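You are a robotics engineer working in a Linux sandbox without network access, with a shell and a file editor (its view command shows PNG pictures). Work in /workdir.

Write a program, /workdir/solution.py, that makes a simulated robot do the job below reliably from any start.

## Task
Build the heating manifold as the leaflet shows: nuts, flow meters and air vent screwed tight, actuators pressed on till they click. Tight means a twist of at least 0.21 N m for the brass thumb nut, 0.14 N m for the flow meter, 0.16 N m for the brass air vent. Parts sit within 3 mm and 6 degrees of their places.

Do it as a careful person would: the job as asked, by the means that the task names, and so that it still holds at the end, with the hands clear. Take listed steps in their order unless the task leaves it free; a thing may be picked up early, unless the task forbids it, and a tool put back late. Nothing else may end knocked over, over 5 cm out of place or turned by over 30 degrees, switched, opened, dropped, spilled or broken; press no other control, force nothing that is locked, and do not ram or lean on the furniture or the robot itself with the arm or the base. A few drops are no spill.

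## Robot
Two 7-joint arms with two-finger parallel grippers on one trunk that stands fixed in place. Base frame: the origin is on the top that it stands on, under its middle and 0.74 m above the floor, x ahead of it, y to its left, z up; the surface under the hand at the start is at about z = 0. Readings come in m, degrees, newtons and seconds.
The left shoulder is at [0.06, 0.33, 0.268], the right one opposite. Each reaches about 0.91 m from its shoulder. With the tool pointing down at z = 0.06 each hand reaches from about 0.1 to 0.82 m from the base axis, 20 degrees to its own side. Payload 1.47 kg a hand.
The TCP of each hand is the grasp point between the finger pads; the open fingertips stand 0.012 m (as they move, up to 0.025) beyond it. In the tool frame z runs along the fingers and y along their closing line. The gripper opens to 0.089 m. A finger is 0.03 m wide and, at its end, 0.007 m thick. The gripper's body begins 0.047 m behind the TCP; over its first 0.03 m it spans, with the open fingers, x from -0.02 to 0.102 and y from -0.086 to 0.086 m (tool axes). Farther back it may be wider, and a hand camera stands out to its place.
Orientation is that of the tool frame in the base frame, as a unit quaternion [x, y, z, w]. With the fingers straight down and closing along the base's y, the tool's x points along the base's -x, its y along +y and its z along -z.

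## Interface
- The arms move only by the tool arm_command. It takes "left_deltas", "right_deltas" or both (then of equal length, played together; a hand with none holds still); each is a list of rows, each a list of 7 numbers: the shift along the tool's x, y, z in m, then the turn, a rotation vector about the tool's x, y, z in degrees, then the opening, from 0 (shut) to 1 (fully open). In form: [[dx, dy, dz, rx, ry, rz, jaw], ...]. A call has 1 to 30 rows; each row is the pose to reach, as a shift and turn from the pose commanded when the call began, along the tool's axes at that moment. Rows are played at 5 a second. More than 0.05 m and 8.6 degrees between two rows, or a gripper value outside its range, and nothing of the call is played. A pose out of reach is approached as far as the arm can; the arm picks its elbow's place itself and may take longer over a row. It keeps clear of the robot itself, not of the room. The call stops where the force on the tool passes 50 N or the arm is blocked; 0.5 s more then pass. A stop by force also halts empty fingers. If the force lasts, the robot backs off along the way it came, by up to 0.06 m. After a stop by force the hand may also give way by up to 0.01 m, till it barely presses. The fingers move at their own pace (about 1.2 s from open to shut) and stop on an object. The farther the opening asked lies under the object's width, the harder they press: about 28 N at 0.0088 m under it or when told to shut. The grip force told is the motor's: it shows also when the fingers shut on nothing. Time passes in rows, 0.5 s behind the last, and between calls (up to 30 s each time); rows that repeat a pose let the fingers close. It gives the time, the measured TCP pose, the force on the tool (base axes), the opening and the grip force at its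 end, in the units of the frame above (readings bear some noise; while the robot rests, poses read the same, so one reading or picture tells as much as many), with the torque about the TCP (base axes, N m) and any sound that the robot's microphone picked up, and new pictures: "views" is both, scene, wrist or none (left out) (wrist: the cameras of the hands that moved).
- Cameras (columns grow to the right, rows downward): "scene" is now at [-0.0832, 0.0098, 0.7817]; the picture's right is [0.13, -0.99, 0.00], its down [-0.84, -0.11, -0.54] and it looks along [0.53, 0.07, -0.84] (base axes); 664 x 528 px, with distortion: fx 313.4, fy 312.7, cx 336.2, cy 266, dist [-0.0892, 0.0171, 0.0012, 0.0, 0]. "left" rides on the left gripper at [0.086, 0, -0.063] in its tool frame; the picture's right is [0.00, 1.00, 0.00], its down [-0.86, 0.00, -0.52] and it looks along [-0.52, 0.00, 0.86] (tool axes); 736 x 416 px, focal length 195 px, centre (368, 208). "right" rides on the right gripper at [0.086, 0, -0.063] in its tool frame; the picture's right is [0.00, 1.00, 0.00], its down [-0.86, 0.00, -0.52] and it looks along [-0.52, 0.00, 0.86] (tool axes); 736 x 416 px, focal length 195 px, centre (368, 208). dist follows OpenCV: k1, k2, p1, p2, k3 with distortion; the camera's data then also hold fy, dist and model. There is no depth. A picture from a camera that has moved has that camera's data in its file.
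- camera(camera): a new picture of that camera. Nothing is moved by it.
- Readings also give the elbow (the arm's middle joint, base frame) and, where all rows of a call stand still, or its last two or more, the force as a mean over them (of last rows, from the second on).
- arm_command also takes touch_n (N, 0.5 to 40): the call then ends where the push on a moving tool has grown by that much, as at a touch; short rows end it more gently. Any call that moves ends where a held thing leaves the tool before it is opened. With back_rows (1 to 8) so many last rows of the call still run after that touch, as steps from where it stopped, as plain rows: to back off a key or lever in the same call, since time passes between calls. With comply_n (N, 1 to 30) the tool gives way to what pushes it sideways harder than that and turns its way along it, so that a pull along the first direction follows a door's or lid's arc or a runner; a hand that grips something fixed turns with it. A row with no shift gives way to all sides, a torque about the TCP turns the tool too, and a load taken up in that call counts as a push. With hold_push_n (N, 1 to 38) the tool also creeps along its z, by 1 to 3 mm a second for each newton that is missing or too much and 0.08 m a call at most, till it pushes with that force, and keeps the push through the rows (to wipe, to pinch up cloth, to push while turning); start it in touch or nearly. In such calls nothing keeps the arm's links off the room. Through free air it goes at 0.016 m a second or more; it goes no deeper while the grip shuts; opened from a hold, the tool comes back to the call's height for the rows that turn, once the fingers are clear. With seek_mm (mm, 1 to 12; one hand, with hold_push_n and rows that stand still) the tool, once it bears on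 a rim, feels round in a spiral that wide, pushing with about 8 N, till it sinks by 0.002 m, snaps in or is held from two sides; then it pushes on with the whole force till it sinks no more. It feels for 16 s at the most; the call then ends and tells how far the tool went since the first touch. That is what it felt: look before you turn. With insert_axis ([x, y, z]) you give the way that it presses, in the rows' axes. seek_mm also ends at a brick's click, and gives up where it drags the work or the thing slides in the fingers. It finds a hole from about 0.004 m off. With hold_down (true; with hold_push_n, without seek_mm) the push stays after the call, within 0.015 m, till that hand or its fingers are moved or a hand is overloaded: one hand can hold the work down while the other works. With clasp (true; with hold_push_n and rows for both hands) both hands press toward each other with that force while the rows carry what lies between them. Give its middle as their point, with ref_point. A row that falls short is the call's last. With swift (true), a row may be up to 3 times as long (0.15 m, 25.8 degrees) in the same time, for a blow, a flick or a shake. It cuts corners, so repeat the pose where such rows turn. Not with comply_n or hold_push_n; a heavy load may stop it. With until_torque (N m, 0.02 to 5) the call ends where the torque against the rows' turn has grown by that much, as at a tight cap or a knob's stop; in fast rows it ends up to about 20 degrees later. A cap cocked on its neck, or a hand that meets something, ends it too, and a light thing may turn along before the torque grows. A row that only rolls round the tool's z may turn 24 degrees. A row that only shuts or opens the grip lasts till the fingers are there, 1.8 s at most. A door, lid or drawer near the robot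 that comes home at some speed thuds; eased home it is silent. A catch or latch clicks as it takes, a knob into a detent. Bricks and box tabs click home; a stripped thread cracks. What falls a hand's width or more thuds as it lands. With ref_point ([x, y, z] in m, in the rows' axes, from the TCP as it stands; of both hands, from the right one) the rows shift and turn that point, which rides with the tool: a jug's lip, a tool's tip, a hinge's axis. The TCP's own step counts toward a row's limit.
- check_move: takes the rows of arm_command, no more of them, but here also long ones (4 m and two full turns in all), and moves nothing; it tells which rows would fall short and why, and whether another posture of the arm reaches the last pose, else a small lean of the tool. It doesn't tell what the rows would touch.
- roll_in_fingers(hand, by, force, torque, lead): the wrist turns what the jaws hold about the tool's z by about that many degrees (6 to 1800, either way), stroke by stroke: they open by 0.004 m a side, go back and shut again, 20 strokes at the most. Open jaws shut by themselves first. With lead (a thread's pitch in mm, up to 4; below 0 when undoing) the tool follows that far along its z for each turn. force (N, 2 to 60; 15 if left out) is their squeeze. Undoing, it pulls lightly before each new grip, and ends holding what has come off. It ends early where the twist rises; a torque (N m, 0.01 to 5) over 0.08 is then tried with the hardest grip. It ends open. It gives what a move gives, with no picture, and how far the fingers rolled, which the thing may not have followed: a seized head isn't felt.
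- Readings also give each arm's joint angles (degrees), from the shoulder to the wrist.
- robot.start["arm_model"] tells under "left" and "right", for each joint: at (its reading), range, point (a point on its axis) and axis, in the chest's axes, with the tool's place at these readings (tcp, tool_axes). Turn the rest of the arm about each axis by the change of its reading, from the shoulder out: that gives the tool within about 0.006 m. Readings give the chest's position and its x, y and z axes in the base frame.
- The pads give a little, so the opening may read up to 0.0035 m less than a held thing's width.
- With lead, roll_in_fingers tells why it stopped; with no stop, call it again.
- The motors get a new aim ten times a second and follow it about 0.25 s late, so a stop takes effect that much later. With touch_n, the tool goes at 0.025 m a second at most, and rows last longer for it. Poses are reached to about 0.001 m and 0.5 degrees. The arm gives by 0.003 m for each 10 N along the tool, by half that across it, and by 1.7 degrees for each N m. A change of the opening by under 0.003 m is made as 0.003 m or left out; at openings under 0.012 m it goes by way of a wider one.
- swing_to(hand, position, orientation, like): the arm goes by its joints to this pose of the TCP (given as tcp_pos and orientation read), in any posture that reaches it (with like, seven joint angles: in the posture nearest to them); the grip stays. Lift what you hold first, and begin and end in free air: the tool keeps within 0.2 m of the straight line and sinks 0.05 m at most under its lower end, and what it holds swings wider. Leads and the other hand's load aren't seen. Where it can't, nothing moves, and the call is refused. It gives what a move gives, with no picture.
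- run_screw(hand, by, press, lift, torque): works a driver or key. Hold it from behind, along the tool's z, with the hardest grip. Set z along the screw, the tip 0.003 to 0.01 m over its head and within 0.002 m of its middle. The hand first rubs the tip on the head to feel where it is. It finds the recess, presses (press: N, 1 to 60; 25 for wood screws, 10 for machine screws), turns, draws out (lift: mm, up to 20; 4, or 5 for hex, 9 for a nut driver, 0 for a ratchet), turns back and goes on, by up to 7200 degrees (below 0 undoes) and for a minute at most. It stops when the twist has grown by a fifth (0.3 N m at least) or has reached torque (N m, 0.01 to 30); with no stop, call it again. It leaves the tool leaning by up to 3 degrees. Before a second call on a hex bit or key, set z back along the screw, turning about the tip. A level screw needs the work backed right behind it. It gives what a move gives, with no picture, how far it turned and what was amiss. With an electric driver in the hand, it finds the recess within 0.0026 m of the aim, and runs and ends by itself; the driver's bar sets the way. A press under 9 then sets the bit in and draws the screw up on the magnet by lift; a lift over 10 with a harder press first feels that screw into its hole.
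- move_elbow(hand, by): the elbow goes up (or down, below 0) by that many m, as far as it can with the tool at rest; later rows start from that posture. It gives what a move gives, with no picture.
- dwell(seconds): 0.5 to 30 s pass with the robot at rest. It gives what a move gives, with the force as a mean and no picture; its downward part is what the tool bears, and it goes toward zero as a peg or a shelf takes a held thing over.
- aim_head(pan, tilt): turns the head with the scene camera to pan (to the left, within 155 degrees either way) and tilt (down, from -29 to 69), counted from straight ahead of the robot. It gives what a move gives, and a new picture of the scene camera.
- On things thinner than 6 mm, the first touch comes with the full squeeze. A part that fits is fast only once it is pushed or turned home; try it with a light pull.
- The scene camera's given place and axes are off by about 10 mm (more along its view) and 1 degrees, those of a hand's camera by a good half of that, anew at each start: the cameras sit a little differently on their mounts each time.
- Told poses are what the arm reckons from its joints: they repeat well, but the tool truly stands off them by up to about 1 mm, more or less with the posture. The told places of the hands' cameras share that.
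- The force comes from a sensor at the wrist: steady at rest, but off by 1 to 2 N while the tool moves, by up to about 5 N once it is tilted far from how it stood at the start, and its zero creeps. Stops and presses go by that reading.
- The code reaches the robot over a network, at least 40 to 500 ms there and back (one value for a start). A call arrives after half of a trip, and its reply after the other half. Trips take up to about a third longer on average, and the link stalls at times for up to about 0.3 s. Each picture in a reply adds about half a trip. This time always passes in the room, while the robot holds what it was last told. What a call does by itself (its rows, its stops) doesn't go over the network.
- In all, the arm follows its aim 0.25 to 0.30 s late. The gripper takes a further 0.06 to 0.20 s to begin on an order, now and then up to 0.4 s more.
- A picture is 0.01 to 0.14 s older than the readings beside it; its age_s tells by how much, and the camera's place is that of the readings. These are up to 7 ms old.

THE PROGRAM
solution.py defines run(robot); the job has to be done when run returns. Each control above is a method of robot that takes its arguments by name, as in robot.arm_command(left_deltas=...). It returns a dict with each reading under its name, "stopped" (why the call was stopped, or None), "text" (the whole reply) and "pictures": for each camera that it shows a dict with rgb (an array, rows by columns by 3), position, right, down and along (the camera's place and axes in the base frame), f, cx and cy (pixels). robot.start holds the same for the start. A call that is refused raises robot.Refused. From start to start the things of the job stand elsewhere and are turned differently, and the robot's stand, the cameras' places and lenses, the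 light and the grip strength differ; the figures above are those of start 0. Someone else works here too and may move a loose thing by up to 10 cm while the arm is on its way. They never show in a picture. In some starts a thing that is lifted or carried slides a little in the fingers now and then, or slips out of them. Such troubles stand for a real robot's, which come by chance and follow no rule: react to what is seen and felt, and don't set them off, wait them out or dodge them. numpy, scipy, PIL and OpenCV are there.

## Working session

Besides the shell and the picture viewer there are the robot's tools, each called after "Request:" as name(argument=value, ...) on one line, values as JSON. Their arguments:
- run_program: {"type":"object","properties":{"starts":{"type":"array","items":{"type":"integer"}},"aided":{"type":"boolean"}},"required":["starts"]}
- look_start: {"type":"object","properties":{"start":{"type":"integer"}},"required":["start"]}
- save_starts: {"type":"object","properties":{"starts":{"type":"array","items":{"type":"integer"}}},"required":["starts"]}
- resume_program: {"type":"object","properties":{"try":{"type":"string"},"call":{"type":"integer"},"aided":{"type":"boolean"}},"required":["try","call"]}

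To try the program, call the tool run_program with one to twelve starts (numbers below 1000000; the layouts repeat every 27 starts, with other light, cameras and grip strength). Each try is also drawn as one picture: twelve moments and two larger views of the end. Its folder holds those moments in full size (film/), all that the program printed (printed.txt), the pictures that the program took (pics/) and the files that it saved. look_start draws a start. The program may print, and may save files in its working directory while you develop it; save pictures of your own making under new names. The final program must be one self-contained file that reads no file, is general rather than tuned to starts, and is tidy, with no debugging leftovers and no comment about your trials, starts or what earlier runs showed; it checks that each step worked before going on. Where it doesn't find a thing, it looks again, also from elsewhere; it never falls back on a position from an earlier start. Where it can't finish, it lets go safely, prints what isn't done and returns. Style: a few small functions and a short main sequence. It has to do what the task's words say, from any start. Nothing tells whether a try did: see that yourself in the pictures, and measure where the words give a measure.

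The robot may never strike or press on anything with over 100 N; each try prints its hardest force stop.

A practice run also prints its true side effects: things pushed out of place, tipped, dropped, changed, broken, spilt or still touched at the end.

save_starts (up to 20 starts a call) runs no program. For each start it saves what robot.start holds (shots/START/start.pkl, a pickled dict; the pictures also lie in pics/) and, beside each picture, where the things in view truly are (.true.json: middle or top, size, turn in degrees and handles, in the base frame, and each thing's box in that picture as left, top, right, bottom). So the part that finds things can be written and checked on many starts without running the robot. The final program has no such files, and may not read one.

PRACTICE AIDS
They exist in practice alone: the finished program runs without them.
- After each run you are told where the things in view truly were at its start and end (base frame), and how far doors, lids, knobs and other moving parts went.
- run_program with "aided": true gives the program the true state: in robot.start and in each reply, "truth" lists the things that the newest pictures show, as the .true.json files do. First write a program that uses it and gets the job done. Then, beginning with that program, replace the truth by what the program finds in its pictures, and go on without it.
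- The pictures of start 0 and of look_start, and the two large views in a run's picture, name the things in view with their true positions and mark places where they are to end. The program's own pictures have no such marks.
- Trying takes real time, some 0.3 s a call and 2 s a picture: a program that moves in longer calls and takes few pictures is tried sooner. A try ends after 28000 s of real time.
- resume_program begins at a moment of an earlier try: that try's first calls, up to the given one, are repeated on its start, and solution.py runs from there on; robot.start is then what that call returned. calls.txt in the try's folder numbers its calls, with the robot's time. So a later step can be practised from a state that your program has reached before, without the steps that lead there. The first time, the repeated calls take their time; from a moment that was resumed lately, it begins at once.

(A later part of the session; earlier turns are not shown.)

```bash
cd /workdir; cat dev/p0_head.py dev/p1_shapes.py
```

```text
"""Builds the heating manifold of the leaflet with two arms, guided by the hand cameras."""
import collections
import copy
import functools
import heapq
import itertools

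import cv2
import numpy as np
from scipy.spatial.transform import Rotation

MM = 0.001
X, Y, Z = np.eye(3)
FULL_OPEN = 0.0888


class Trouble(Exception):
    """A step did not work out; whoever catches this looks again and tries anew."""


# ---------------------------------------------------------------- poses

def unit(v):
    return v / (np.linalg.norm(v, axis=-1, keepdims=True) + 1e-12)


def spin(axis, degrees):
    return cv2.Rodrigues(unit(np.asarray(axis, float)) * np.radians(degrees))[0]


def rotvec(R):
    return Rotation.from_matrix(R).as_rotvec()


def angle(a, b):
    return np.degrees(np.arccos(np.clip(unit(a) @ unit(b), -1, 1)))


def turn_onto(a, b):
    """The shortest turn that takes direction a to direction b."""
    axis = np.cross(a, b)
    if np.linalg.norm(axis) < 1e-9:
        axis = np.cross(a, X if abs(unit(a)[0]) < 0.9 else Y)
    return spin(axis, angle(a, b))


class Pose:
    def __init__(self, p=(0, 0, 0), R=np.eye(3)):
        self.p, self.R = np.array(p, float), np.array(R, float)

    def __matmul__(self, other):
        return Pose(self.p + self.R @ other.p, self.R @ other.R)

    def __call__(self, points):
        return np.asarray(points) @ self.R.T + self.p

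    def inv(self):
        return Pose(-self.R.T @ self.p, self.R.T)

    def local(self, points):
        return (np.asarray(points) - self.p) @ self.R

    def shifted(self, by):
        return Pose(self.p + by, self.R)

    def nudged(self, step):
        """Shifted by step[:3] and turned by the rotation vector step[3:], both in its own axes."""
        return self @ Pose(step[:3], cv2.Rodrigues(np.array(step[3:], float))[0])

    def back(self, by):
        return self.shifted(-by * self.axis)

    def step_to(self, other):
        return np.r_[self.local(other.p), rotvec(self.R.T @ other.R)]

    @property
    def axis(self):
        return self.R[:, 2]


def pointing_down(heading, lean=0.0):
    """Tool axes. At heading 0 the camera is on the robot's side; a lean above 0 lowers the camera."""
    return spin(Z, heading) @ spin(Y, -lean).T @ np.diag([-1.0, 1.0, -1.0])


# ---------------------------------------------------------------- shapes (given in mm, kept in m)

class Round:
    """A piece turned about an upright axis; `bore` hollows it and `taper` is its radius at the top."""

    def __init__(self, look, bottom, top, radius, taper=None, bore=0.0, x=0.0, y=0.0):
        self.look, self.centre = look, np.array([x, y, 0]) * MM
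        self.bottom, self.top, self.bore = bottom * MM, top * MM, bore * MM
        self.radii = np.array([radius, taper or radius]) * MM
        self.flat = top - bottom < 0.5

    def circle(self, radius, z, spacing):
        count = max(8, int(2 * np.pi * radius / spacing))
        a = np.arange(count) * 2 * np.pi / count
        out = np.stack([np.cos(a), np.sin(a), 0 * a], 1)
        return self.centre + out * radius + Z * z, out

    def creases(self, spacing):
        rims = [(self.radii[1], self.top)] + [(self.radii[0], self.bottom)] * (not self.flat)
        rims += [(self.bore, z) for _, z in rims if self.bore]
        return [(p, np.cross(Z, out)) for p, out in (self.circle(r, z, spacing) for r, z in rims)]

    def limbs(self, eye, spacing):
        if self.top - self.bottom < 4 * MM:
            return []
        count = max(2, int((self.top - self.bottom) / spacing))
        share = (np.arange(count)[:, None] + 0.5) / count
        dx, dy = (eye - self.centre)[:2]
        half = np.arccos(min(1.0, self.radii[0] / (np.hypot(dx, dy) + 1e-9)))
        found = []
        for a in np.arctan2(dy, dx) + np.array([half, -half]):
            low, high = (np.array([r * np.cos(a), r * np.sin(a), z]) for r, z in zip(self.radii, (self.bottom, self.top)))
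            found.append((self.centre + low + share * (high - low), np.tile(unit(high - low), (count, 1))))
        return found

    def skin(self, spacing):
        found = []
        count = int(np.ceil((self.top - self.bottom) / spacing)) * (not self.flat)
        for share in (np.arange(count) + 0.5) / max(count, 1):
            radius = self.radii @ [1 - share, share]
            p, out = self.circle(radius, self.bottom + share * (self.top - self.bottom), spacing)
            found.append((p, out, 2 * np.pi * radius * (self.top - self.bottom) / count / len(p)))
        for outer, z, way in [(self.radii[1], self.top, Z), (self.radii[0], self.bottom, -Z)][:2 - self.flat]:
            count = int(np.ceil((outer - self.bore) / spacing))
            for radius in self.bore + (np.arange(count) + 0.5) / count * (outer - self.bore):
                p, out = self.circle(radius, z, spacing)
                found.append((p, 0 * out + way, 2 * np.pi * radius * (outer - self.bore) / count / len(p)))
        return found

    def span(self, start, way, radius):
        s = start[:, :2] - self.centre[:2]
        a, b = (way[:, :2] ** 2).sum(1) + 1e-18, (s * way[:, :2]).sum(1)
        root = np.sqrt(np.maximum(b * b - a * ((s * s).sum(1) - radius ** 2), 0))
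        return (-b - root) / a, (-b + root) / a

    def cuts(self, start, way, slack):
        """Which of the segments from start to start + way pass through this piece."""
        if self.flat:
            return np.zeros(len(start), bool)
        enter, leave = self.span(start, way, self.radii.min() - slack)
        t = (np.array([[self.bottom + slack], [self.top - slack]]) - start[:, 2]) / (way[:, 2] + 1e-12)
        enter, leave = np.maximum(np.maximum(enter, t.min(0)), 0), np.minimum(np.minimum(leave, t.max(0)), 1)
        if not self.bore:
            return enter < leave
        inner = self.span(start, way, self.bore + slack)
        return (enter < leave) & ((enter < inner[0]) | (leave > inner[1]))

    def distance(self, points):
        out = np.linalg.norm((points - self.centre)[..., :2], axis=-1) - self.radii.max()
        over = np.abs(points[..., 2] - (self.top + self.bottom) / 2) - (self.top - self.bottom) / 2
        return np.hypot(np.maximum(out, 0), np.maximum(over, 0)) + np.minimum(np.maximum(out, over), 0)


class Block:
    """A box; one without thickness is a printed patch. Only sharp ones are fitted by their edges."""

    def __init__(self, look, xs, ys, zs, sharp=True):
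        self.look, self.sharp = look, sharp
        self.low, self.high = np.sort([xs, ys, zs], axis=1).T * MM
        self.size = self.high - self.low

    def grid(self, axes, spacing):
        """Points spread along the given axes, at both ends of the others."""
        ticks = []
        for k in range(3):
            count = max(1, int(round(self.size[k] / spacing)))
            spread = self.low[k] + (np.arange(count) + 0.5) / count * self.size[k]
            ticks.append(spread if k in axes else np.unique([self.low[k], self.high[k]]))
        return np.stack(np.meshgrid(*ticks), -1).reshape(-1, 3)

    def creases(self, spacing):
        lines = [(self.grid([k], spacing), k) for k in range(3) if self.size[k] > 2.5 * MM and self.sharp]
        return [(p, 0 * p + np.eye(3)[k]) for p, k in lines]

    def limbs(self, eye, spacing):
        return []

    def skin(self, spacing):
        found = []
        for k in range(3):
            across = [j for j in range(3) if j != k]
            if self.size[across].min() > 0:
                p = self.grid(across, spacing)
                side = np.sign(p[:, [k]] - (self.low + self.high)[k] / 2) if self.size[k] else np.sign(p[:, [k]])
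                found.append((p, side * np.eye(3)[k], self.size[across].prod() * (1 + bool(self.size[k])) / len(p)))
        return found

    def cuts(self, start, way, slack):
        if self.size.min() <= 2 * slack:
            return np.zeros(len(start), bool)
        t = (np.array([self.low + slack, self.high - slack])[:, None] - start) / (way + 1e-12)
        return np.maximum(t.min(0).max(1), 0) < np.minimum(t.max(0).min(1), 1)

    def distance(self, points):
        out = np.abs(points - (self.low + self.high) / 2) - self.size / 2
        return np.linalg.norm(np.maximum(out, 0), axis=-1) + np.minimum(out.max(-1), 0)


class Shape:
    """Pieces in one frame; a later piece covers the skin of an earlier one."""

    def __init__(self, *pieces, spacing=3.0):
        self.pieces, self.spacing = pieces, spacing * MM
        self.creases = [line for piece in pieces for line in piece.creases(self.spacing)]
        points, normals, areas, looks = [], [], [], []
        for k, piece in enumerate(pieces):
            for p, n, area in piece.skin(1.4 * self.spacing):
                bare = np.ones(len(p), bool)
                for j, other in enumerate(pieces):
                    if j != k:
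                        bare &= other.distance(p + n * 0.3 * MM * (j < k)) > 0.1 * MM * (j > k)
                points.append(p[bare])
                normals.append(n[bare])
                areas += [area] * bare.sum()
                looks += [piece.look] * bare.sum()
        self.points, self.normals = np.vstack(points), np.vstack(normals)
        self.areas, self.looks = np.array(areas), np.array(looks)
        self.corners = np.vstack([self.points] + [p for p, _ in self.creases])
        self.middle = (self.corners.min(0) + self.corners.max(0)) / 2
        self.reach = np.linalg.norm(self.corners - self.middle, axis=1).max()

    def hides(self, points, eye, slack=0.3 * MM):
        return np.any([piece.cuts(points, eye - points, slack) for piece in self.pieces if piece.look != "clear"], 0)

    def distance(self, points):
        return np.min([piece.distance(points) for piece in self.pieces], 0)

    def upper_side(self, pose):
        """The skin that shows from above in this pose: its points, their shares of it, and their looks."""
        shares = self.areas * (self.normals @ pose.R[2])
        shown = (shares > 0.3 * self.areas) & ~self.hides(self.points, pose.local(Z))
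        return pose(self.points[shown]), shares[shown] / shares[shown].sum(), self.looks[shown]

    def outline(self, eye):
        """Points and directions of the edges that show from the eye."""
        lines = self.creases + [line for piece in self.pieces for line in piece.limbs(eye, self.spacing)]
        points, tangents = (np.vstack(part) for part in zip(*lines))
        shown = ~self.hides(points, eye)
        return points[shown], tangents[shown]


def bar_shape(colour):
    """Along x lies the bar, with the thermometer well at +x; z points up from its axis."""
    pieces = [Block("steel", (-142, 142), (-16, 16), (-12, 12)), Block("steel", (-142, 142), (-12, 12), (-16, 16)),
              Block("steel", (-142, 142), (-14.3, 14.3), (-14.3, 14.3), sharp=False),
              Round("brass", 16, 37, 9, bore=4, x=WELL), Round("brass", 16, 19, 14, x=VENT_PORT)]
    pieces.append(Round("brass", 19, 28, 6.5, x=VENT_PORT) if colour == "red" else Round("brass", 19, 25, 9, x=VENT_PORT))
    for x in PORTS:
        pieces += [Round("brass", -38, -16, 10, x=x), Round("brass", 16, 19, 14, x=x)]
        pieces.append(Round("brass", 19, 31, 8, x=x) if colour == "red" else Round("brass", 19, 31, 12.5, x=x))
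    for s in (-1, 1):
        pieces += [Block("brass", (142 * s, 155 * s), (-14, 14), (-12, 12), sharp=False),
                   Block(colour, (-70, 70), (16 * s, 16 * s), (-6, 6)),
                   Block(colour, (105 * s, 109 * s), (-13, 13), (16.3, 16.3))]
        pieces += [Block(colour, (105 * s, 109 * s), (y, y), (-12, 12)) for y in (-16.3, 16.3)]
    return Shape(*pieces, spacing=5)


def base_shape():
    """The origin is the middle of the plate's top."""
    pieces = [Block("plate", (-85, 85), (-150, 150), (-6, 0))]
    for s, colour in ((1, "red"), (-1, "blue")):
        pieces += [Block(colour, (69 * s, 81 * s), (-70, 70), (0.2, 0.2)), Block(colour, (7 * s, 21 * s), (-25, 25), (0.2, 0.2)),
                   Block("steel", (-71, 71), (78 * s, 98 * s), (0, 31), sharp=False), Round("steel", 31, 90, 3, y=STUD * s)]
        pieces += [Block("steel", (x, x + 6), (78 * s, 98 * s), (31, 50), sharp=False) for x in (-67.5, -28.5, 22.5, 61.5)]
    return Shape(*pieces, spacing=5)


def thermometer_shape(colour):
    return Shape(Round("steel", 0, 21, 3.5), Round(colour, 21, 31, 18), Round("white", 31, 31, 15.2))


def fingertip(opening):
    """How far the fingertips stand beyond the TCP: they swing on 55 mm links."""
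    return np.sqrt(0.055 ** 2 - (opening / 2 - 0.009) ** 2) - 0.030


@functools.cache
def hand_shape(width, opening):
    """The hand with its camera, and the room that its fingers sweep between the two openings."""
    tip, inner, outer = fingertip(width) / MM, width / 2 / MM, opening / 2 / MM
    pieces = [Block("white", (-34, 34), (-54, 54), (-100, -47)), Round("white", -240, -100, 45)]
    for s in (-1, 1):
        pieces += [Block("black", (-half, half), (s * inner, s * (outer + thick)), (tip - far, tip - near))
                   for half, thick, near, far in ((15, 7, 0, 14), (15, 12, 14, 42), (16, 22, 42, 56), (12, 36, 56, 66), (12, 50, 66, 85))]
    return Shape(*pieces, Block("clear", (34, 102), (-30, 30), (-90, -47)), spacing=6)


def fixtures_shape():
    """What is fixed to the bench around the base: rests for the bars, pegs for the thermometers, and a label."""
    rests = [Block("wood", (x - 8, x + 8), (y - 28, y + 28), (-6, 20)) for x in (-88, 88) for y in (244, 334)]
    pegs = [Round("wood", -6, 20, 11, x=70, y=y) for y in (-292, -362)]
    return Shape(*rests, *pegs, Block("white", (265, 305), (-410, -245), (-7, -5)))


PORTS, WELL, VENT_PORT, STUD, BAR_OFFSET = (-50, 0, 50), 127, -127, 88, 45
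MAT_TOP, PLATE_TOP = 0.009, 0.015
SHAPES = {
    "base": base_shape(),
    "stripes": Shape(*(piece for piece in base_shape().pieces if piece.look in ("red", "blue"))),
    "fixtures": fixtures_shape(),
    "leaflet": Shape(Block("white", (0, 150), (-214, 214), (-10, 305)), spacing=8),
    "robot": Shape(Round("black", 0, 400, 32), Round("black", 0, 12, 55), *(Round("white", 0, top, radius, x=60, y=y)
                   for y in (-330, 330) for top, radius in ((12, 66), (330, 50))),
                   *(Block("white", (-40, 20), (y - 30, y + 30), (0, 70)) for y in (-330, 330)), spacing=8),
    "red bar": bar_shape("red"),
    "blue bar": bar_shape("blue"),
    "strap": Shape(Block("steel", (-66, 66), (-10, 10), (0, 10)), Block("steel", (-66, -62), (-10, 10), (-5, 0), False),
                   Block("steel", (62, 66), (-10, 10), (-5, 0), False), Round("black", 10, 10, 4)),
    "nut": Shape(Round("brass", 0, 5.5, 7), Round("brass", 5.5, 14, 14), Round("black", 14, 14, 2.5)),
    "meter": Shape(Round("brass", 0, 15, 12.5), Round("black", 15, 27, 9.5), Round("clear", 27, 62, 7)),
    "collar": Shape(Round("red", 0, 13, 15.3, bore=9.8)),
    "vent": Shape(Round("brass", 0, 14, 11.5), Round("brass", 14, 47, 15), Round("black", 47, 56, 4.2)),
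    "actuator": Shape(Round("grey", 0, 8.2, 17.8), Round("white", 8.2, 31, 21), Round("grey", 31, 34.2, 21), Round("white", 34.2, 45.5, 21),
                      Round("white", 45.5, 50, 21, 17), Round("blue", 50, 51, 9.2)),
    "red thermometer": thermometer_shape("red"),
    "blue thermometer": thermometer_shape("blue"),
}

PARTS = {"red bar": 1, "blue bar": 1, "strap": 2, "nut": 2, "meter": 3, "collar": 3, "vent": 1, "actuator": 3,
         "red thermometer": 1, "blue thermometer": 1}
BARS = ("red bar", "blue bar")
ROUND = set(PARTS) - {*BARS, "strap"}

# The ways in which a thing can rest, each with the headings that look different.
UPRIGHT, AROUND, LEANING = (np.eye(3), [0]), range(0, 360, 20), 35
RESTS = {"base": [UPRIGHT], "strap": [(np.eye(3), range(0, 180, 6))],
         "nut": [UPRIGHT, (spin(Y, LEANING), AROUND[::2])], "collar": [UPRIGHT, (spin(Y, LEANING), AROUND[::2])],
         "meter": [UPRIGHT, (spin(Y, 97), AROUND)], "vent": [UPRIGHT, (spin(Y, 90), AROUND)],
         "actuator": [UPRIGHT, (spin(Y, 90), AROUND)]}
for colour in ("red", "blue"):
    RESTS[colour + " bar"] = [(spin(X, roll), range(0, 360, 5)) for roll in (0, 90, -90)]
    RESTS[colour + " thermometer"] = [UPRIGHT, (spin(Y, 53), AROUND[::2]), (spin(Y, 180), [0])]

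# Further ways in which a part may lie once it has been dropped.
UPSIDE_DOWN, ON_EDGE = (spin(Y, 180), [0]), (spin(Y, 90), AROUND[::2])
TUMBLED = {"nut": [UPSIDE_DOWN, ON_EDGE], "collar": [ON_EDGE], "actuator": [UPSIDE_DOWN],
           "strap": [(spin(X, roll), range(0, span, 6)) for roll, span in ((90, 360), (180, 180))]}


# ---------------------------------------------------------------- the leaflet

Seat = collections.namedtuple("Seat", "kind support x y z turn", defaults=[0])
LEAFLET = [
    [Seat("red bar", "base", 45, 0, 46, -90), Seat("blue bar", "base", -45, 0, 46, -90)],
    [Seat("strap", "base", 0, y, 62.5) for y in (STUD, -STUD)],
    [Seat("nut", "base", 0, y, 72.5) for y in (STUD, -STUD)],
    [Seat("meter", "red bar", x, 0, 20) for x in PORTS],
    [Seat("collar", "red bar", x, 0, 34.5) for x in PORTS],
    [Seat("vent", "red bar", VENT_PORT, 0, 20)],
    [Seat("actuator", "blue bar", x, 0, 20) for x in PORTS],
    [Seat(colour + " thermometer", colour + " bar", WELL, 0, 18) for colour in ("red", "blue")],
]

# How a part goes on: the heights (mm) over its final place at which it meets the rim of its seat and at which it
# rests once it has slid on; for a thread, the pitch (mm) and the twist (N m) that counts as tight.
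Joint = collections.namedtuple("Joint", "rim rest pitch tight", defaults=[0, 0, 0])
JOINTS = {"red bar": Joint(20), "blue bar": Joint(20), "strap": Joint(25.5), "nut": Joint(15.5, 5.5, 1.0, 0.21),
          "meter": Joint(10, 5, 1.5, 0.14), "collar": Joint(48), "vent": Joint(10, 5, 1.5, 0.16), "actuator": Joint(10, 2),
          "red thermometer": Joint(19), "blue thermometer": Joint(19)}
```

```bash
cd /workdir; cat dev/p2_see.py
```

```text
# ---------------------------------------------------------------- pictures

CAMERA = Pose([0.086, 0, -0.063], np.array([[0, 1, 0], [-0.8557, 0, -0.5175], [-0.5175, 0, 0.8557]]).T)
MAT_TINT = np.array([-0.3, 0.21, 0.0])

# Each look is a mixture over log(red / green), log(green / blue) and log(brightness / that of the mat):
# share, three means, three spreads.
LOOKS = {
    "mat": [(0.8, -0.3, 0.21, 0.0, 0.06, 0.05, 0.2), (0.2, -0.25, 0.2, -0.5, 0.1, 0.08, 0.4)],
    "wood": [(0.8, 0.28, 0.47, 0.55, 0.05, 0.08, 0.25), (0.2, 0.28, 0.45, 0.0, 0.08, 0.12, 0.4)],
    "red": [(1.0, 1.0, 0.1, -0.2, 0.35, 0.2, 0.5)],
    "blue": [(1.0, -0.5, -0.5, 0.1, 0.25, 0.2, 0.5)],
    "brass": [(0.85, 0.3, 0.9, 0.1, 0.15, 0.35, 0.7), (0.15, 0.05, 0.3, 1.1, 0.08, 0.2, 0.3)],
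    "white": [(1.0, 0.07, 0.09, 0.9, 0.06, 0.07, 0.35)],
    "grey": [(1.0, 0.03, 0.03, 0.3, 0.07, 0.08, 0.6)],
    "steel": [(1.0, 0.03, 0.03, 0.4, 0.08, 0.1, 0.6)],
    "black": [(1.0, 0.05, 0.1, -0.7, 0.15, 0.15, 0.45)],
    "clear": [(1.0, 0.05, 0.1, -0.1, 0.2, 0.15, 0.45)],
    "plate": [(1.0, -0.04, -0.07, 0.1, 0.05, 0.05, 0.3)],
}
TINT_LOW, TINT_STEP, TINT_BINS = np.array([-1.2, -1.2, -2.0]), np.array([0.04, 0.04, 0.125]), (80, 80, 32)


def evidence_table():
    """For each tint and look: the log odds of that look against the bare bench. The last row says nothing."""
    tints = TINT_LOW + TINT_STEP * (np.indices(TINT_BINS).reshape(3, -1).T + 0.5)
    odds = {}
    for look, blobs in LOOKS.items():
        odds[look] = 0.004 + sum(share * np.exp(-0.5 * (((tints - blob[:3]) / blob[3:]) ** 2).sum(1)) / np.prod(blob[3:]) / 15.75
                                 for share, *blob in blobs)
    bench = 0.45 * (odds["mat"] + odds["wood"]) + 0.1 * np.mean(list(odds.values()), 0)
    table = np.clip(np.log(np.array(list(odds.values())) / bench), -2.5, 2.0).T
    return np.vstack([table, np.zeros(len(LOOKS))]).astype(np.float32)


EVIDENCE = evidence_table()


def sample(image, uv):
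    flat = np.ascontiguousarray(uv.reshape(-1, 2), np.float32)
    count = len(flat)
    flat = np.resize(flat, (count // 1024 + 1, 1024, 2))
    values = cv2.remap(image, flat, None, cv2.INTER_LINEAR, borderMode=cv2.BORDER_REPLICATE)
    return values.reshape(-1, *image.shape[2:])[:count].reshape(*uv.shape[:-1], *image.shape[2:])


def balanced_tints(rgb):
    """Each pixel's tint, with the colour cast and the exposure taken from the mat."""
    logs = np.log(cv2.GaussianBlur(rgb.astype(np.float32), (0, 0), 0.7) + 4)
    tints = logs @ np.array([[1, 0, 1 / 3], [-1, 1, 1 / 3], [0, -1, 1 / 3]], np.float32)
    mat = tints[(np.abs(tints[..., :2] - MAT_TINT[:2]) < 0.15).all(-1)]
    return tints - (np.median(mat, axis=0) - MAT_TINT if len(mat) > 3000 else [0, 0, 4.25])


class Thing:
    def __init__(self, kind, pose, shape=None):
        self.kind, self.shape, self.pose = kind, shape or SHAPES[kind], pose

    @property
    def middle(self):
        return self.pose(self.shape.middle)

    @property
    def corners(self):
        return self.pose(self.shape.corners)

    def distance(self, points):
        return self.shape.distance(self.pose.local(points))

    def at(self, pose):
        return Thing(self.kind, pose, self.shape)

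    def moved(self, turn=np.eye(3), shift=0.0):
        """The thing turned about its middle and shifted."""
        return self.at(Pose(self.middle + shift + turn @ (self.pose.p - self.middle), turn @ self.pose.R))

    def hides(self, points, eye, slack=0.3 * MM):
        points, eye = self.pose.local(points), self.pose.local(eye)
        near = np.linalg.norm(np.cross(self.shape.middle - eye, unit(points - eye)), axis=1) < self.shape.reach + 3 * MM
        if near.any():
            near[near] = self.shape.hides(points[near], eye, slack)
        return near


def edge_field(tones):
    """For each pixel, how clearly an edge peaks there, as a vector at twice the angle of its normal (length to 127)."""
    gx, gy = (cv2.Sobel(tones, -1, k, 1 - k, scale=0.25) for k in (1, 0))
    xx, yy, xy = (cv2.GaussianBlur(product.sum(-1), (0, 0), 0.6) for product in (gx * gx, gy * gy, gx * gy))
    peak = cv2.dilate(xx + yy, np.ones((3, 3))) + 0.06 ** 2
    return (127 * np.stack([xx - yy, 2 * xy], -1) / peak[..., None]).astype(np.int8)


class Picture:
    """A hand camera's picture; `mount` is how the camera truly sits, from where it is told to be."""

    def __init__(self, data, opening, mount):
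        axes = np.array([data["right"], data["down"], data["along"]]).T
        self.told = Pose(data["position"], Rotation.from_matrix(axes).as_matrix())
        self.tool, self.camera = self.told @ CAMERA.inv(), self.told @ mount
        self.focal, self.centre = data["f"], np.array([data["cx"], data["cy"]]) - 0.5
        self.rgb, self.size = data["rgb"], np.array(data["rgb"].shape[1::-1])
        self.field = edge_field(self.tones(self.rgb))
        bins = ((balanced_tints(self.rgb) - TINT_LOW) / TINT_STEP).astype(int)
        self.tints = np.ravel_multi_index(np.moveaxis(bins, -1, 0), TINT_BINS, mode="clip").astype(np.int32)
        self.hand = Thing("hand", self.tool, hand_shape(round(opening, 3), round(opening, 3)))

    @staticmethod
    def tones(rgb):
        """Colours on a scale where a change of hue counts for more than one of brightness."""
        logs = np.log(rgb.astype(np.float32) + 25)
        return logs - 0.72 * logs.mean(-1, keepdims=True)

    def project(self, points, camera=None):
        q = (camera or self.camera).local(points)
        return self.centre + self.focal * q[..., :2] / np.maximum(q[..., 2:], 1e-3)

    def rays(self, uv):
        q = (np.asarray(uv) - self.centre) / self.focal
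        return unit(np.concatenate([q, np.ones_like(q[..., :1])], -1) @ self.camera.R.T)

    def shows(self, points, others=()):
        """Which points are in the picture and behind neither the hand nor one of the other things."""
        uv = self.project(points)
        shown = ((uv > 3) & (uv < self.size - 4)).all(-1)
        low = shown & (uv[:, 1] > 215)
        if low.any():
            shown[low] = ~self.hand.hides(points[low], self.camera.p, -MM)
        for other in others:
            shown &= ~other.hides(points, self.camera.p)
        return shown

    def unexplained(self, known):
        """The tints, blanked where the hand or a known thing is seen."""
        uv = np.stack(np.meshgrid(*(np.arange(1.5, side, 4) for side in self.size)), -1)
        shown = self.shows(self.camera.p + self.rays(uv.reshape(-1, 2)), known).reshape(uv.shape[:2])
        return np.where(shown.repeat(4, 0).repeat(4, 1)[:self.size[1], :self.size[0]], self.tints, -1)

    def lookup(self, image, points):
        u, v = np.moveaxis(np.clip(np.rint(self.project(points)), 0, self.size - 1).astype(int), -1, 0)
        return image[v, u]

    def outline(self, thing, others=()):
        """The thing's edges that show: their points in its frame, and their places and normals in the picture."""
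        points, tangents = thing.shape.outline(thing.pose.local(self.camera.p))
        uv = self.project(thing.pose(points))
        along = self.project(thing.pose(points + tangents * MM)) - uv
        length = np.linalg.norm(along, axis=1)
        keep = self.shows(thing.pose(points), others) & (length > 0.25 * length.max(initial=0))
        return points[keep], uv[keep], unit(along[keep][:, ::-1] * [1, -1])

    def edges_near(self, uv, normals, span):
        """For each place, how far along its normal the best edge lies, and how clear that edge is (0 to 1)."""
        steps = np.arange(-span - 1, span + 1.01, 0.5)
        lines = uv[:, None] + steps[:, None] * normals[:, None]
        sideways = normals[:, None, ::-1] * [1, -1]
        profile = self.tones(np.mean([sample(self.rgb, lines + k * sideways) for k in (-1, 0, 1)], 0))
        slope = np.linalg.norm(profile[:, 2:] - profile[:, :-2], axis=-1)
        before, here, after = slope[:, :-2], slope[:, 1:-1], slope[:, 2:]
        merit = (here >= before) * (here > after) * here / (here + 0.06) * np.exp(-(steps[2:-2] / span) ** 2)
        rows, best = np.arange(len(uv)), merit.argmax(1)
        a, b, c = before[rows, best], here[rows, best], after[rows, best]
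        offset = steps[2:-2][best] + 0.25 * np.clip((a - c) / (a - 2 * b + c - 1e-9), -1, 1)
        return offset, (merit.max(1, initial=0) > 0) * b * b / (b * b + 0.04 ** 2)

    def edge_match(self, thing, others, span):
        """The thing's edge points, with the places, normals and clearness of the nearest edges in the picture."""
        points, uv, normals = self.outline(thing, others)
        offset, weight = self.edges_near(uv, normals, span)
        return points, uv + normals * offset[:, None], normals, weight

    def misses(self, match, pose, camera=None):
        points, uv, normals, _ = match
        return ((self.project(pose(points), camera) - uv) * normals).sum(1)

    def agreement(self, thing, others, turns, shifts):
        """For each turn about its middle and shift of the thing: colour evidence, pixels covered, edge evidence, edge length."""
        shape, eye, middle = thing.shape, thing.pose.local(self.camera.p), thing.middle
        moved = lambda points: (points - middle) @ turns.transpose(0, 2, 1) + (middle + shifts)[:, None]
        way = eye - shape.points
        pixels = shape.areas * (unit(way) * shape.normals).sum(1) * self.focal ** 2 / (way * way).sum(1)
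        shown = pixels > 0
        shown[shown] = ~shape.hides(shape.points[shown], eye)
        points = thing.pose(shape.points[shown])
        pixels = pixels[shown] * self.shows(points, others)
        own = self.shows(points + 0.1 * unit(points - self.camera.p), [other for other in others if other.kind in PARTS])
        colours = EVIDENCE[self.lookup(self.tints, moved(points)), [list(LOOKS).index(look) for look in shape.looks[shown]]]
        points, _, normals = self.outline(thing, others)
        nx, ny = normals.T
        edges = (self.lookup(self.field, moved(thing.pose(points))) * np.c_[nx * nx - ny * ny, 2 * nx * ny]).sum((1, 2)) / 127
        spacing = shape.spacing * self.focal / np.linalg.norm(eye - shape.middle)
        return np.array(np.broadcast_arrays(np.where(own, colours, np.minimum(colours, 0)) @ pixels, pixels.sum(), edges * spacing, len(points) * spacing))


# ---------------------------------------------------------------- fitting shapes to pictures

def robust_step(misses, weights, x, leeway, span):
    """One Gauss-Newton step on the misses (pixels); `leeway` is how far each parameter may plausibly be from 0."""
    now = misses(x)
    J = np.stack([(misses(x + step) - now) / 1e-5 for step in np.eye(len(x)) * 1e-5], 1)
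    stiffness, step = np.diag(2.0 / np.asarray(leeway, float) ** 2), 0 * x
    for scale in (0.6 * span, 0.3 * span, 0.3 * span, 0.25 * span):
        w = weights / (1 + ((now + J @ step) / scale) ** 2) ** 2
        step = np.linalg.solve(J.T @ (J * w[:, None]) + stiffness, -J.T @ (w * now) - stiffness @ x)
    return x + step


def align(things, pictures, others, pivot, leeway, spans, focus=np.inf):
    """The motion about the pivot that lays the things' edges on those of the pictures; edges within the focus count most."""
    x = np.zeros(6)
    motion = lambda y: pivot.nudged(y) @ pivot.inv()
    for span in spans:
        moved = [thing.at(motion(x) @ thing.pose) for thing in things]
        matches = [(picture, thing, picture.edge_match(now, [*others, *(other for other in moved if other is not now)], span))
                   for picture in pictures for thing, now in zip(things, moved)]
        misses = lambda y: np.concatenate([picture.misses(match, motion(y) @ thing.pose) for picture, thing, match in matches])
        weights = [match[-1] / (1 + (np.linalg.norm(thing.pose(match[0]) - pivot.p, axis=1) / focus) ** 2) for _, thing, match in matches]
        x = robust_step(misses, np.concatenate(weights), x, leeway, span)
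    return motion(x)


def fit(thing, pictures, others=(), leeway=(0.008, 0.008, 0.004, 0.3, 0.3, 0.3), spans=(4, 3, 3, 2, 2), axes=np.eye(3)):
    """The thing, shifted along and turned about the given axes till its edges lie on those of the pictures."""
    return thing.at(align([thing], pictures, others, Pose(thing.middle, axes), leeway, spans) @ thing.pose)


def likeness(thing, pictures, others=(), turns=np.eye(3)[None], shifts=np.zeros((1, 3))):
    """How well the colours (-2.5 to 2) and the edges (-1 to 1) of the pictures agree with the thing."""
    colours, pixels, edges, length = sum(picture.agreement(thing, others, turns, shifts) for picture in pictures)
    return colours / (pixels + 30), edges / (length + 15)


def settle(thing, pictures, others, spread, axes=np.eye(3), shares=(1.0, 0.8, 0.55, 0.35)):
    """The thing, moved to the best pose nearby by trying many at a time in a narrowing spread."""
    dice = np.random.default_rng(0)
    for share in shares:
        steps = dice.normal(size=(150, 6)) * spread * share
        steps = np.c_[steps[:, :3] @ axes.T, steps[:, 3:] @ axes.T]
        colours, edges = likeness(thing, pictures, others, Rotation.from_rotvec(steps[:, 3:]).as_matrix(), steps[:, :3])
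        step = steps[np.argsort(colours + 2 * edges)[-4:]].mean(0)
        thing = thing.moved(Rotation.from_rotvec(step[3:]).as_matrix(), step[:3])
    return thing


def best_views(thing, pictures, others=(), count=3):
    points = thing.pose(thing.shape.points[::len(thing.shape.points) // 20])
    worth = [picture.shows(points, others).mean() / np.linalg.norm(picture.camera.p - thing.middle) ** 3 for picture in pictures]
    return [pictures[k] for k in np.argsort(worth)[::-1][:count] if worth[k] > 0.15 * max(worth) or worth[k] == max(worth)]


def rough_base(picture):
    """Where the base seems to stand in one picture, whose camera may sit well off its told place."""
    guesses = Survey([picture], [], (0.15, -0.35), (0.68, 0.35)).candidates("base", RESTS["base"], 1, lambda points: MAT_TOP)
    if not guesses:
        raise Trouble("the base is not in view")
    shifts = np.stack(np.meshgrid(*[np.arange(-30, 31, 5) * MM] * 3), -1).reshape(-1, 3)
    stripes = Thing("stripes", guesses[0].pose)
    best = np.argsort(likeness(stripes, [picture], [], np.eye(3)[None], shifts)[0])[-3:]
    fits = [fit(settle(guesses[0].moved(shift=shift), [picture], [], [0.003] * 3 + [0.008] * 3), [picture],
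                leeway=[0.02] * 3 + [0.03] * 3, spans=(4, 3, 2, 2)) for shift in shifts[best]]
    return max(fits, key=lambda base: likeness(base, [picture])[1][0])


def calibrate(pictures):
    """The camera's mount and the base's pose, from pictures of the base taken from several sides."""
    alone = [rough_base(picture) for picture in pictures]
    matches = [(picture, picture.edge_match(base, [], 2)) for picture, base in zip(pictures, alone)]
    base = Pose([*np.mean([thing.pose.p for thing in alone], 0)[:2], PLATE_TOP])
    misses = lambda y: np.concatenate([picture.misses(match, base.nudged(y[6:]), picture.told.nudged(y[:6])) for picture, match in matches])
    weights, x = np.concatenate([match[-1] for _, match in matches]), np.zeros(12)
    for span in (40, 10, 3, 2, 2):
        x = robust_step(misses, weights, x, [0.006] * 3 + [0.01] * 3 + [0.03, 0.03, 1e-4, 1e-4, 1e-4, 0.02], span)
    return Pose().nudged(x[:6]), base.nudged(x[6:]), np.median(np.abs(misses(x)))


# ---------------------------------------------------------------- finding things

class Survey:
    """The colour evidence of several pictures, gathered on level grids over a patch of the bench."""
    LEVEL = 6 * MM

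    def __init__(self, pictures, known, low, high, cell=3 * MM):
        self.cell = cell
        self.views = [(picture, picture.unexplained(known)) for picture in pictures]
        self.grid = np.stack(np.meshgrid(*(np.arange(a, b, self.cell) for a, b in zip(low, high)), 0.0, indexing="ij"), -1)[:, :, 0]
        self.levels = {}

    def level(self, k):
        if k not in self.levels:
            points = self.grid + Z * k * self.LEVEL
            total, weights = np.zeros((*points.shape[:2], len(LOOKS)), np.float32), 1.0
            for picture, tints in self.views:
                seen, way = picture.lookup(tints, points), picture.camera.p - points
                weight = ((seen >= 0) * way[..., 2] ** 2 / (way * way).sum(-1) ** 2.5).astype(np.float32)[..., None]
                total, weights = total + weight * EVIDENCE[seen], weights + weight
            self.levels[k] = np.ascontiguousarray(np.moveaxis(total / weights, -1, 0))
        return self.levels[k]

    def scores(self, shape, pose):
        """For each cell, the evidence for the shape's upper side, less that for more of the same around it."""
        points, shares, looks = shape.upper_side(pose)
        around = np.vstack([points[::3] + (5 * MM + 1.4 * shape.spacing) * way for way in (X, Y, -X, -Y)])
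        bare = shape.distance(pose.local(around)) > 5.5 * MM
        looks = np.array([list(LOOKS).index(look) for look in looks])
        points, looks = np.vstack([points, around[bare]]), np.r_[looks, np.tile(looks[::3], 4)[bare]]
        shares = np.r_[shares, np.full(bare.sum(), -0.6 / max(bare.sum(), 1))]
        cells, which = np.unique(np.c_[np.rint(points / [self.cell, self.cell, self.LEVEL]).astype(int), looks], axis=0, return_inverse=True)
        rows, columns = self.grid.shape[:2]
        total = np.zeros((rows, columns), np.float32)
        for (i, j, k, look), share in zip(cells, np.bincount(which.ravel(), shares).astype(np.float32)):
            if abs(i) < rows and abs(j) < columns:
                total[max(-i, 0):rows - max(i, 0), max(-j, 0):columns - max(j, 0)] += \
                    share * self.level(k)[look, max(i, 0):rows + min(i, 0), max(j, 0):columns + min(j, 0)]
        return total

    def candidates(self, kind, rests, count, ground):
        """The likeliest places of a thing of this kind, in each of the given ways to rest."""
        shape, found = SHAPES[kind], []
        floor = ground(self.grid) + 0 * self.grid[..., 0]
        for rest, headings in rests:
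            best, poses = np.full(floor.shape, -9.0), {}
            choice = np.zeros(floor.shape, int)
            for n, (heading, z) in enumerate((heading, z) for heading in headings for z in np.unique(floor)):
                R = spin(Z, heading) @ rest
                poses[n] = Pose(Z * (z - (shape.corners @ R[2]).min()) - R @ shape.middle * [1, 1, 0], R)
                scores = np.where(floor == z, self.scores(shape, poses[n]), -9.0)
                choice[scores > best], best = n, np.maximum(best, scores)
            peaks = np.argwhere((best == cv2.dilate(best, np.ones((5, 5)))) & (best > 0.5))
            for i, j in sorted(peaks, key=lambda cell: -best[tuple(cell)])[:count]:
                found.append((best[i, j], Thing(kind, poses[choice[i, j]].shifted(self.grid[i, j]))))
        return [thing for _, thing in sorted(found, key=lambda item: -item[0])]


def merit(thing, pictures, others):
    colour, edges = likeness(thing, pictures, others)
    limits = [] if thing.kind in BARS else [11 * edges[0] - 2.2, 6 * colour[0] - 1.5]
    return min([colour[0] + 3 * edges[0] - 1.2 - 0.5 * (thing.kind in BARS)] + limits) * thing.shape.areas.sum() ** 0.5


def at_rest(thing, ground):
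    """The thing laid down in the nearest of the ways it can rest on level ground."""
    up = thing.pose.R[2]
    facing = spin(Z, np.degrees(np.arctan2(up[1], -up[0])) * -(thing.kind in ROUND))
    rests = [facing @ rest[2] for rest, _ in RESTS[thing.kind] + TUMBLED.get(thing.kind, []) if abs(angle(rest[2], Z) - LEANING) > 1]
    laid = thing.moved(turn_onto(thing.pose.R @ max(rests, key=up.dot), Z))
    corners = laid.corners
    return laid.moved(shift=Z * (ground(corners) - corners[:, 2]).max())


def polished(guess, views, known, ground):
    """The guess fitted to the views. A round thing that lies may point another way; most things rest on level ground."""
    judge = lambda thing: merit(thing, views, known)
    turning = np.array([0.005, 0.005, 0.007]) / guess.shape.reach if guess.kind in ROUND else [0.02, 0.02, 0.04]
    spread, starts = np.r_[0.003, 0.003, 0.002, turning], [guess]
    if guess.kind in ROUND and abs(guess.pose.axis[2]) < 0.5:
        turns = range(0, 360, 45) if guess.kind in ("actuator", "vent") else (0, 180)
        starts = [settle(guess.moved(spin(Z, turn)), views[:2], known, spread * [1, 1, 0.5, 0.3, 0.3, 1], shares=(1.0, 0.7)) for turn in turns]
        starts = sorted(starts, key=judge)[-2:]
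    free = max((fit(settle(start, views, known, spread), views, known, spans=(3, 2, 2)) for start in starts), key=judge)
    level = fit(at_rest(free, ground), views, known, (0.008, 0.008, 0.0005, 0.003, 0.003, 0.3), (3, 2, 2))
    return level if judge(level) > judge(free) - 0.06 * abs(judge(free)) else free


def identified(bar, pictures, known):
    """The bar with the colour and the direction that the pictures bear out best."""
    options = [Thing(kind, bar.pose @ Pose(R=spin(Z, turn))) for kind in BARS for turn in (0, 180)]
    return max(options, key=lambda option: np.ravel(likeness(option, pictures, known)) @ [1, 2])


def find(wanted, survey, pictures, known, ground, tumbled):
    """The best explanation of the survey's pictures by at most so many things of each kind."""
    trials, found = [], []
    for kind, count in wanted.items():
        for guess in survey.candidates(kind, RESTS[kind] + TUMBLED.get(kind, []) * tumbled, count + 1, ground):
            near = [other for other in known if other.distance(guess.middle) < guess.shape.reach + 0.12]
            views = best_views(guess, pictures, near)
            if likeness(guess, views, near)[0][0] > -0.2:
                thing = polished(guess, views, near, ground)
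                thing = identified(thing, pictures, known) if kind in BARS else thing
                trials.append((merit(thing, views, known), thing, views))
    while trials:
        trials.sort(key=lambda trial: trial[0])
        before, thing, views = trials.pop()
        if before < 0:
            break
        if any(other.distance(thing.middle) < 0 for other in known + found):
            continue
        now = merit(thing, views, known + found)
        if now < before - 1e-3:
            trials.append((now, thing, views))
        elif sum(other.kind == thing.kind for other in found) < wanted.get(thing.kind, 0):
            found.append(thing)
    return found
```

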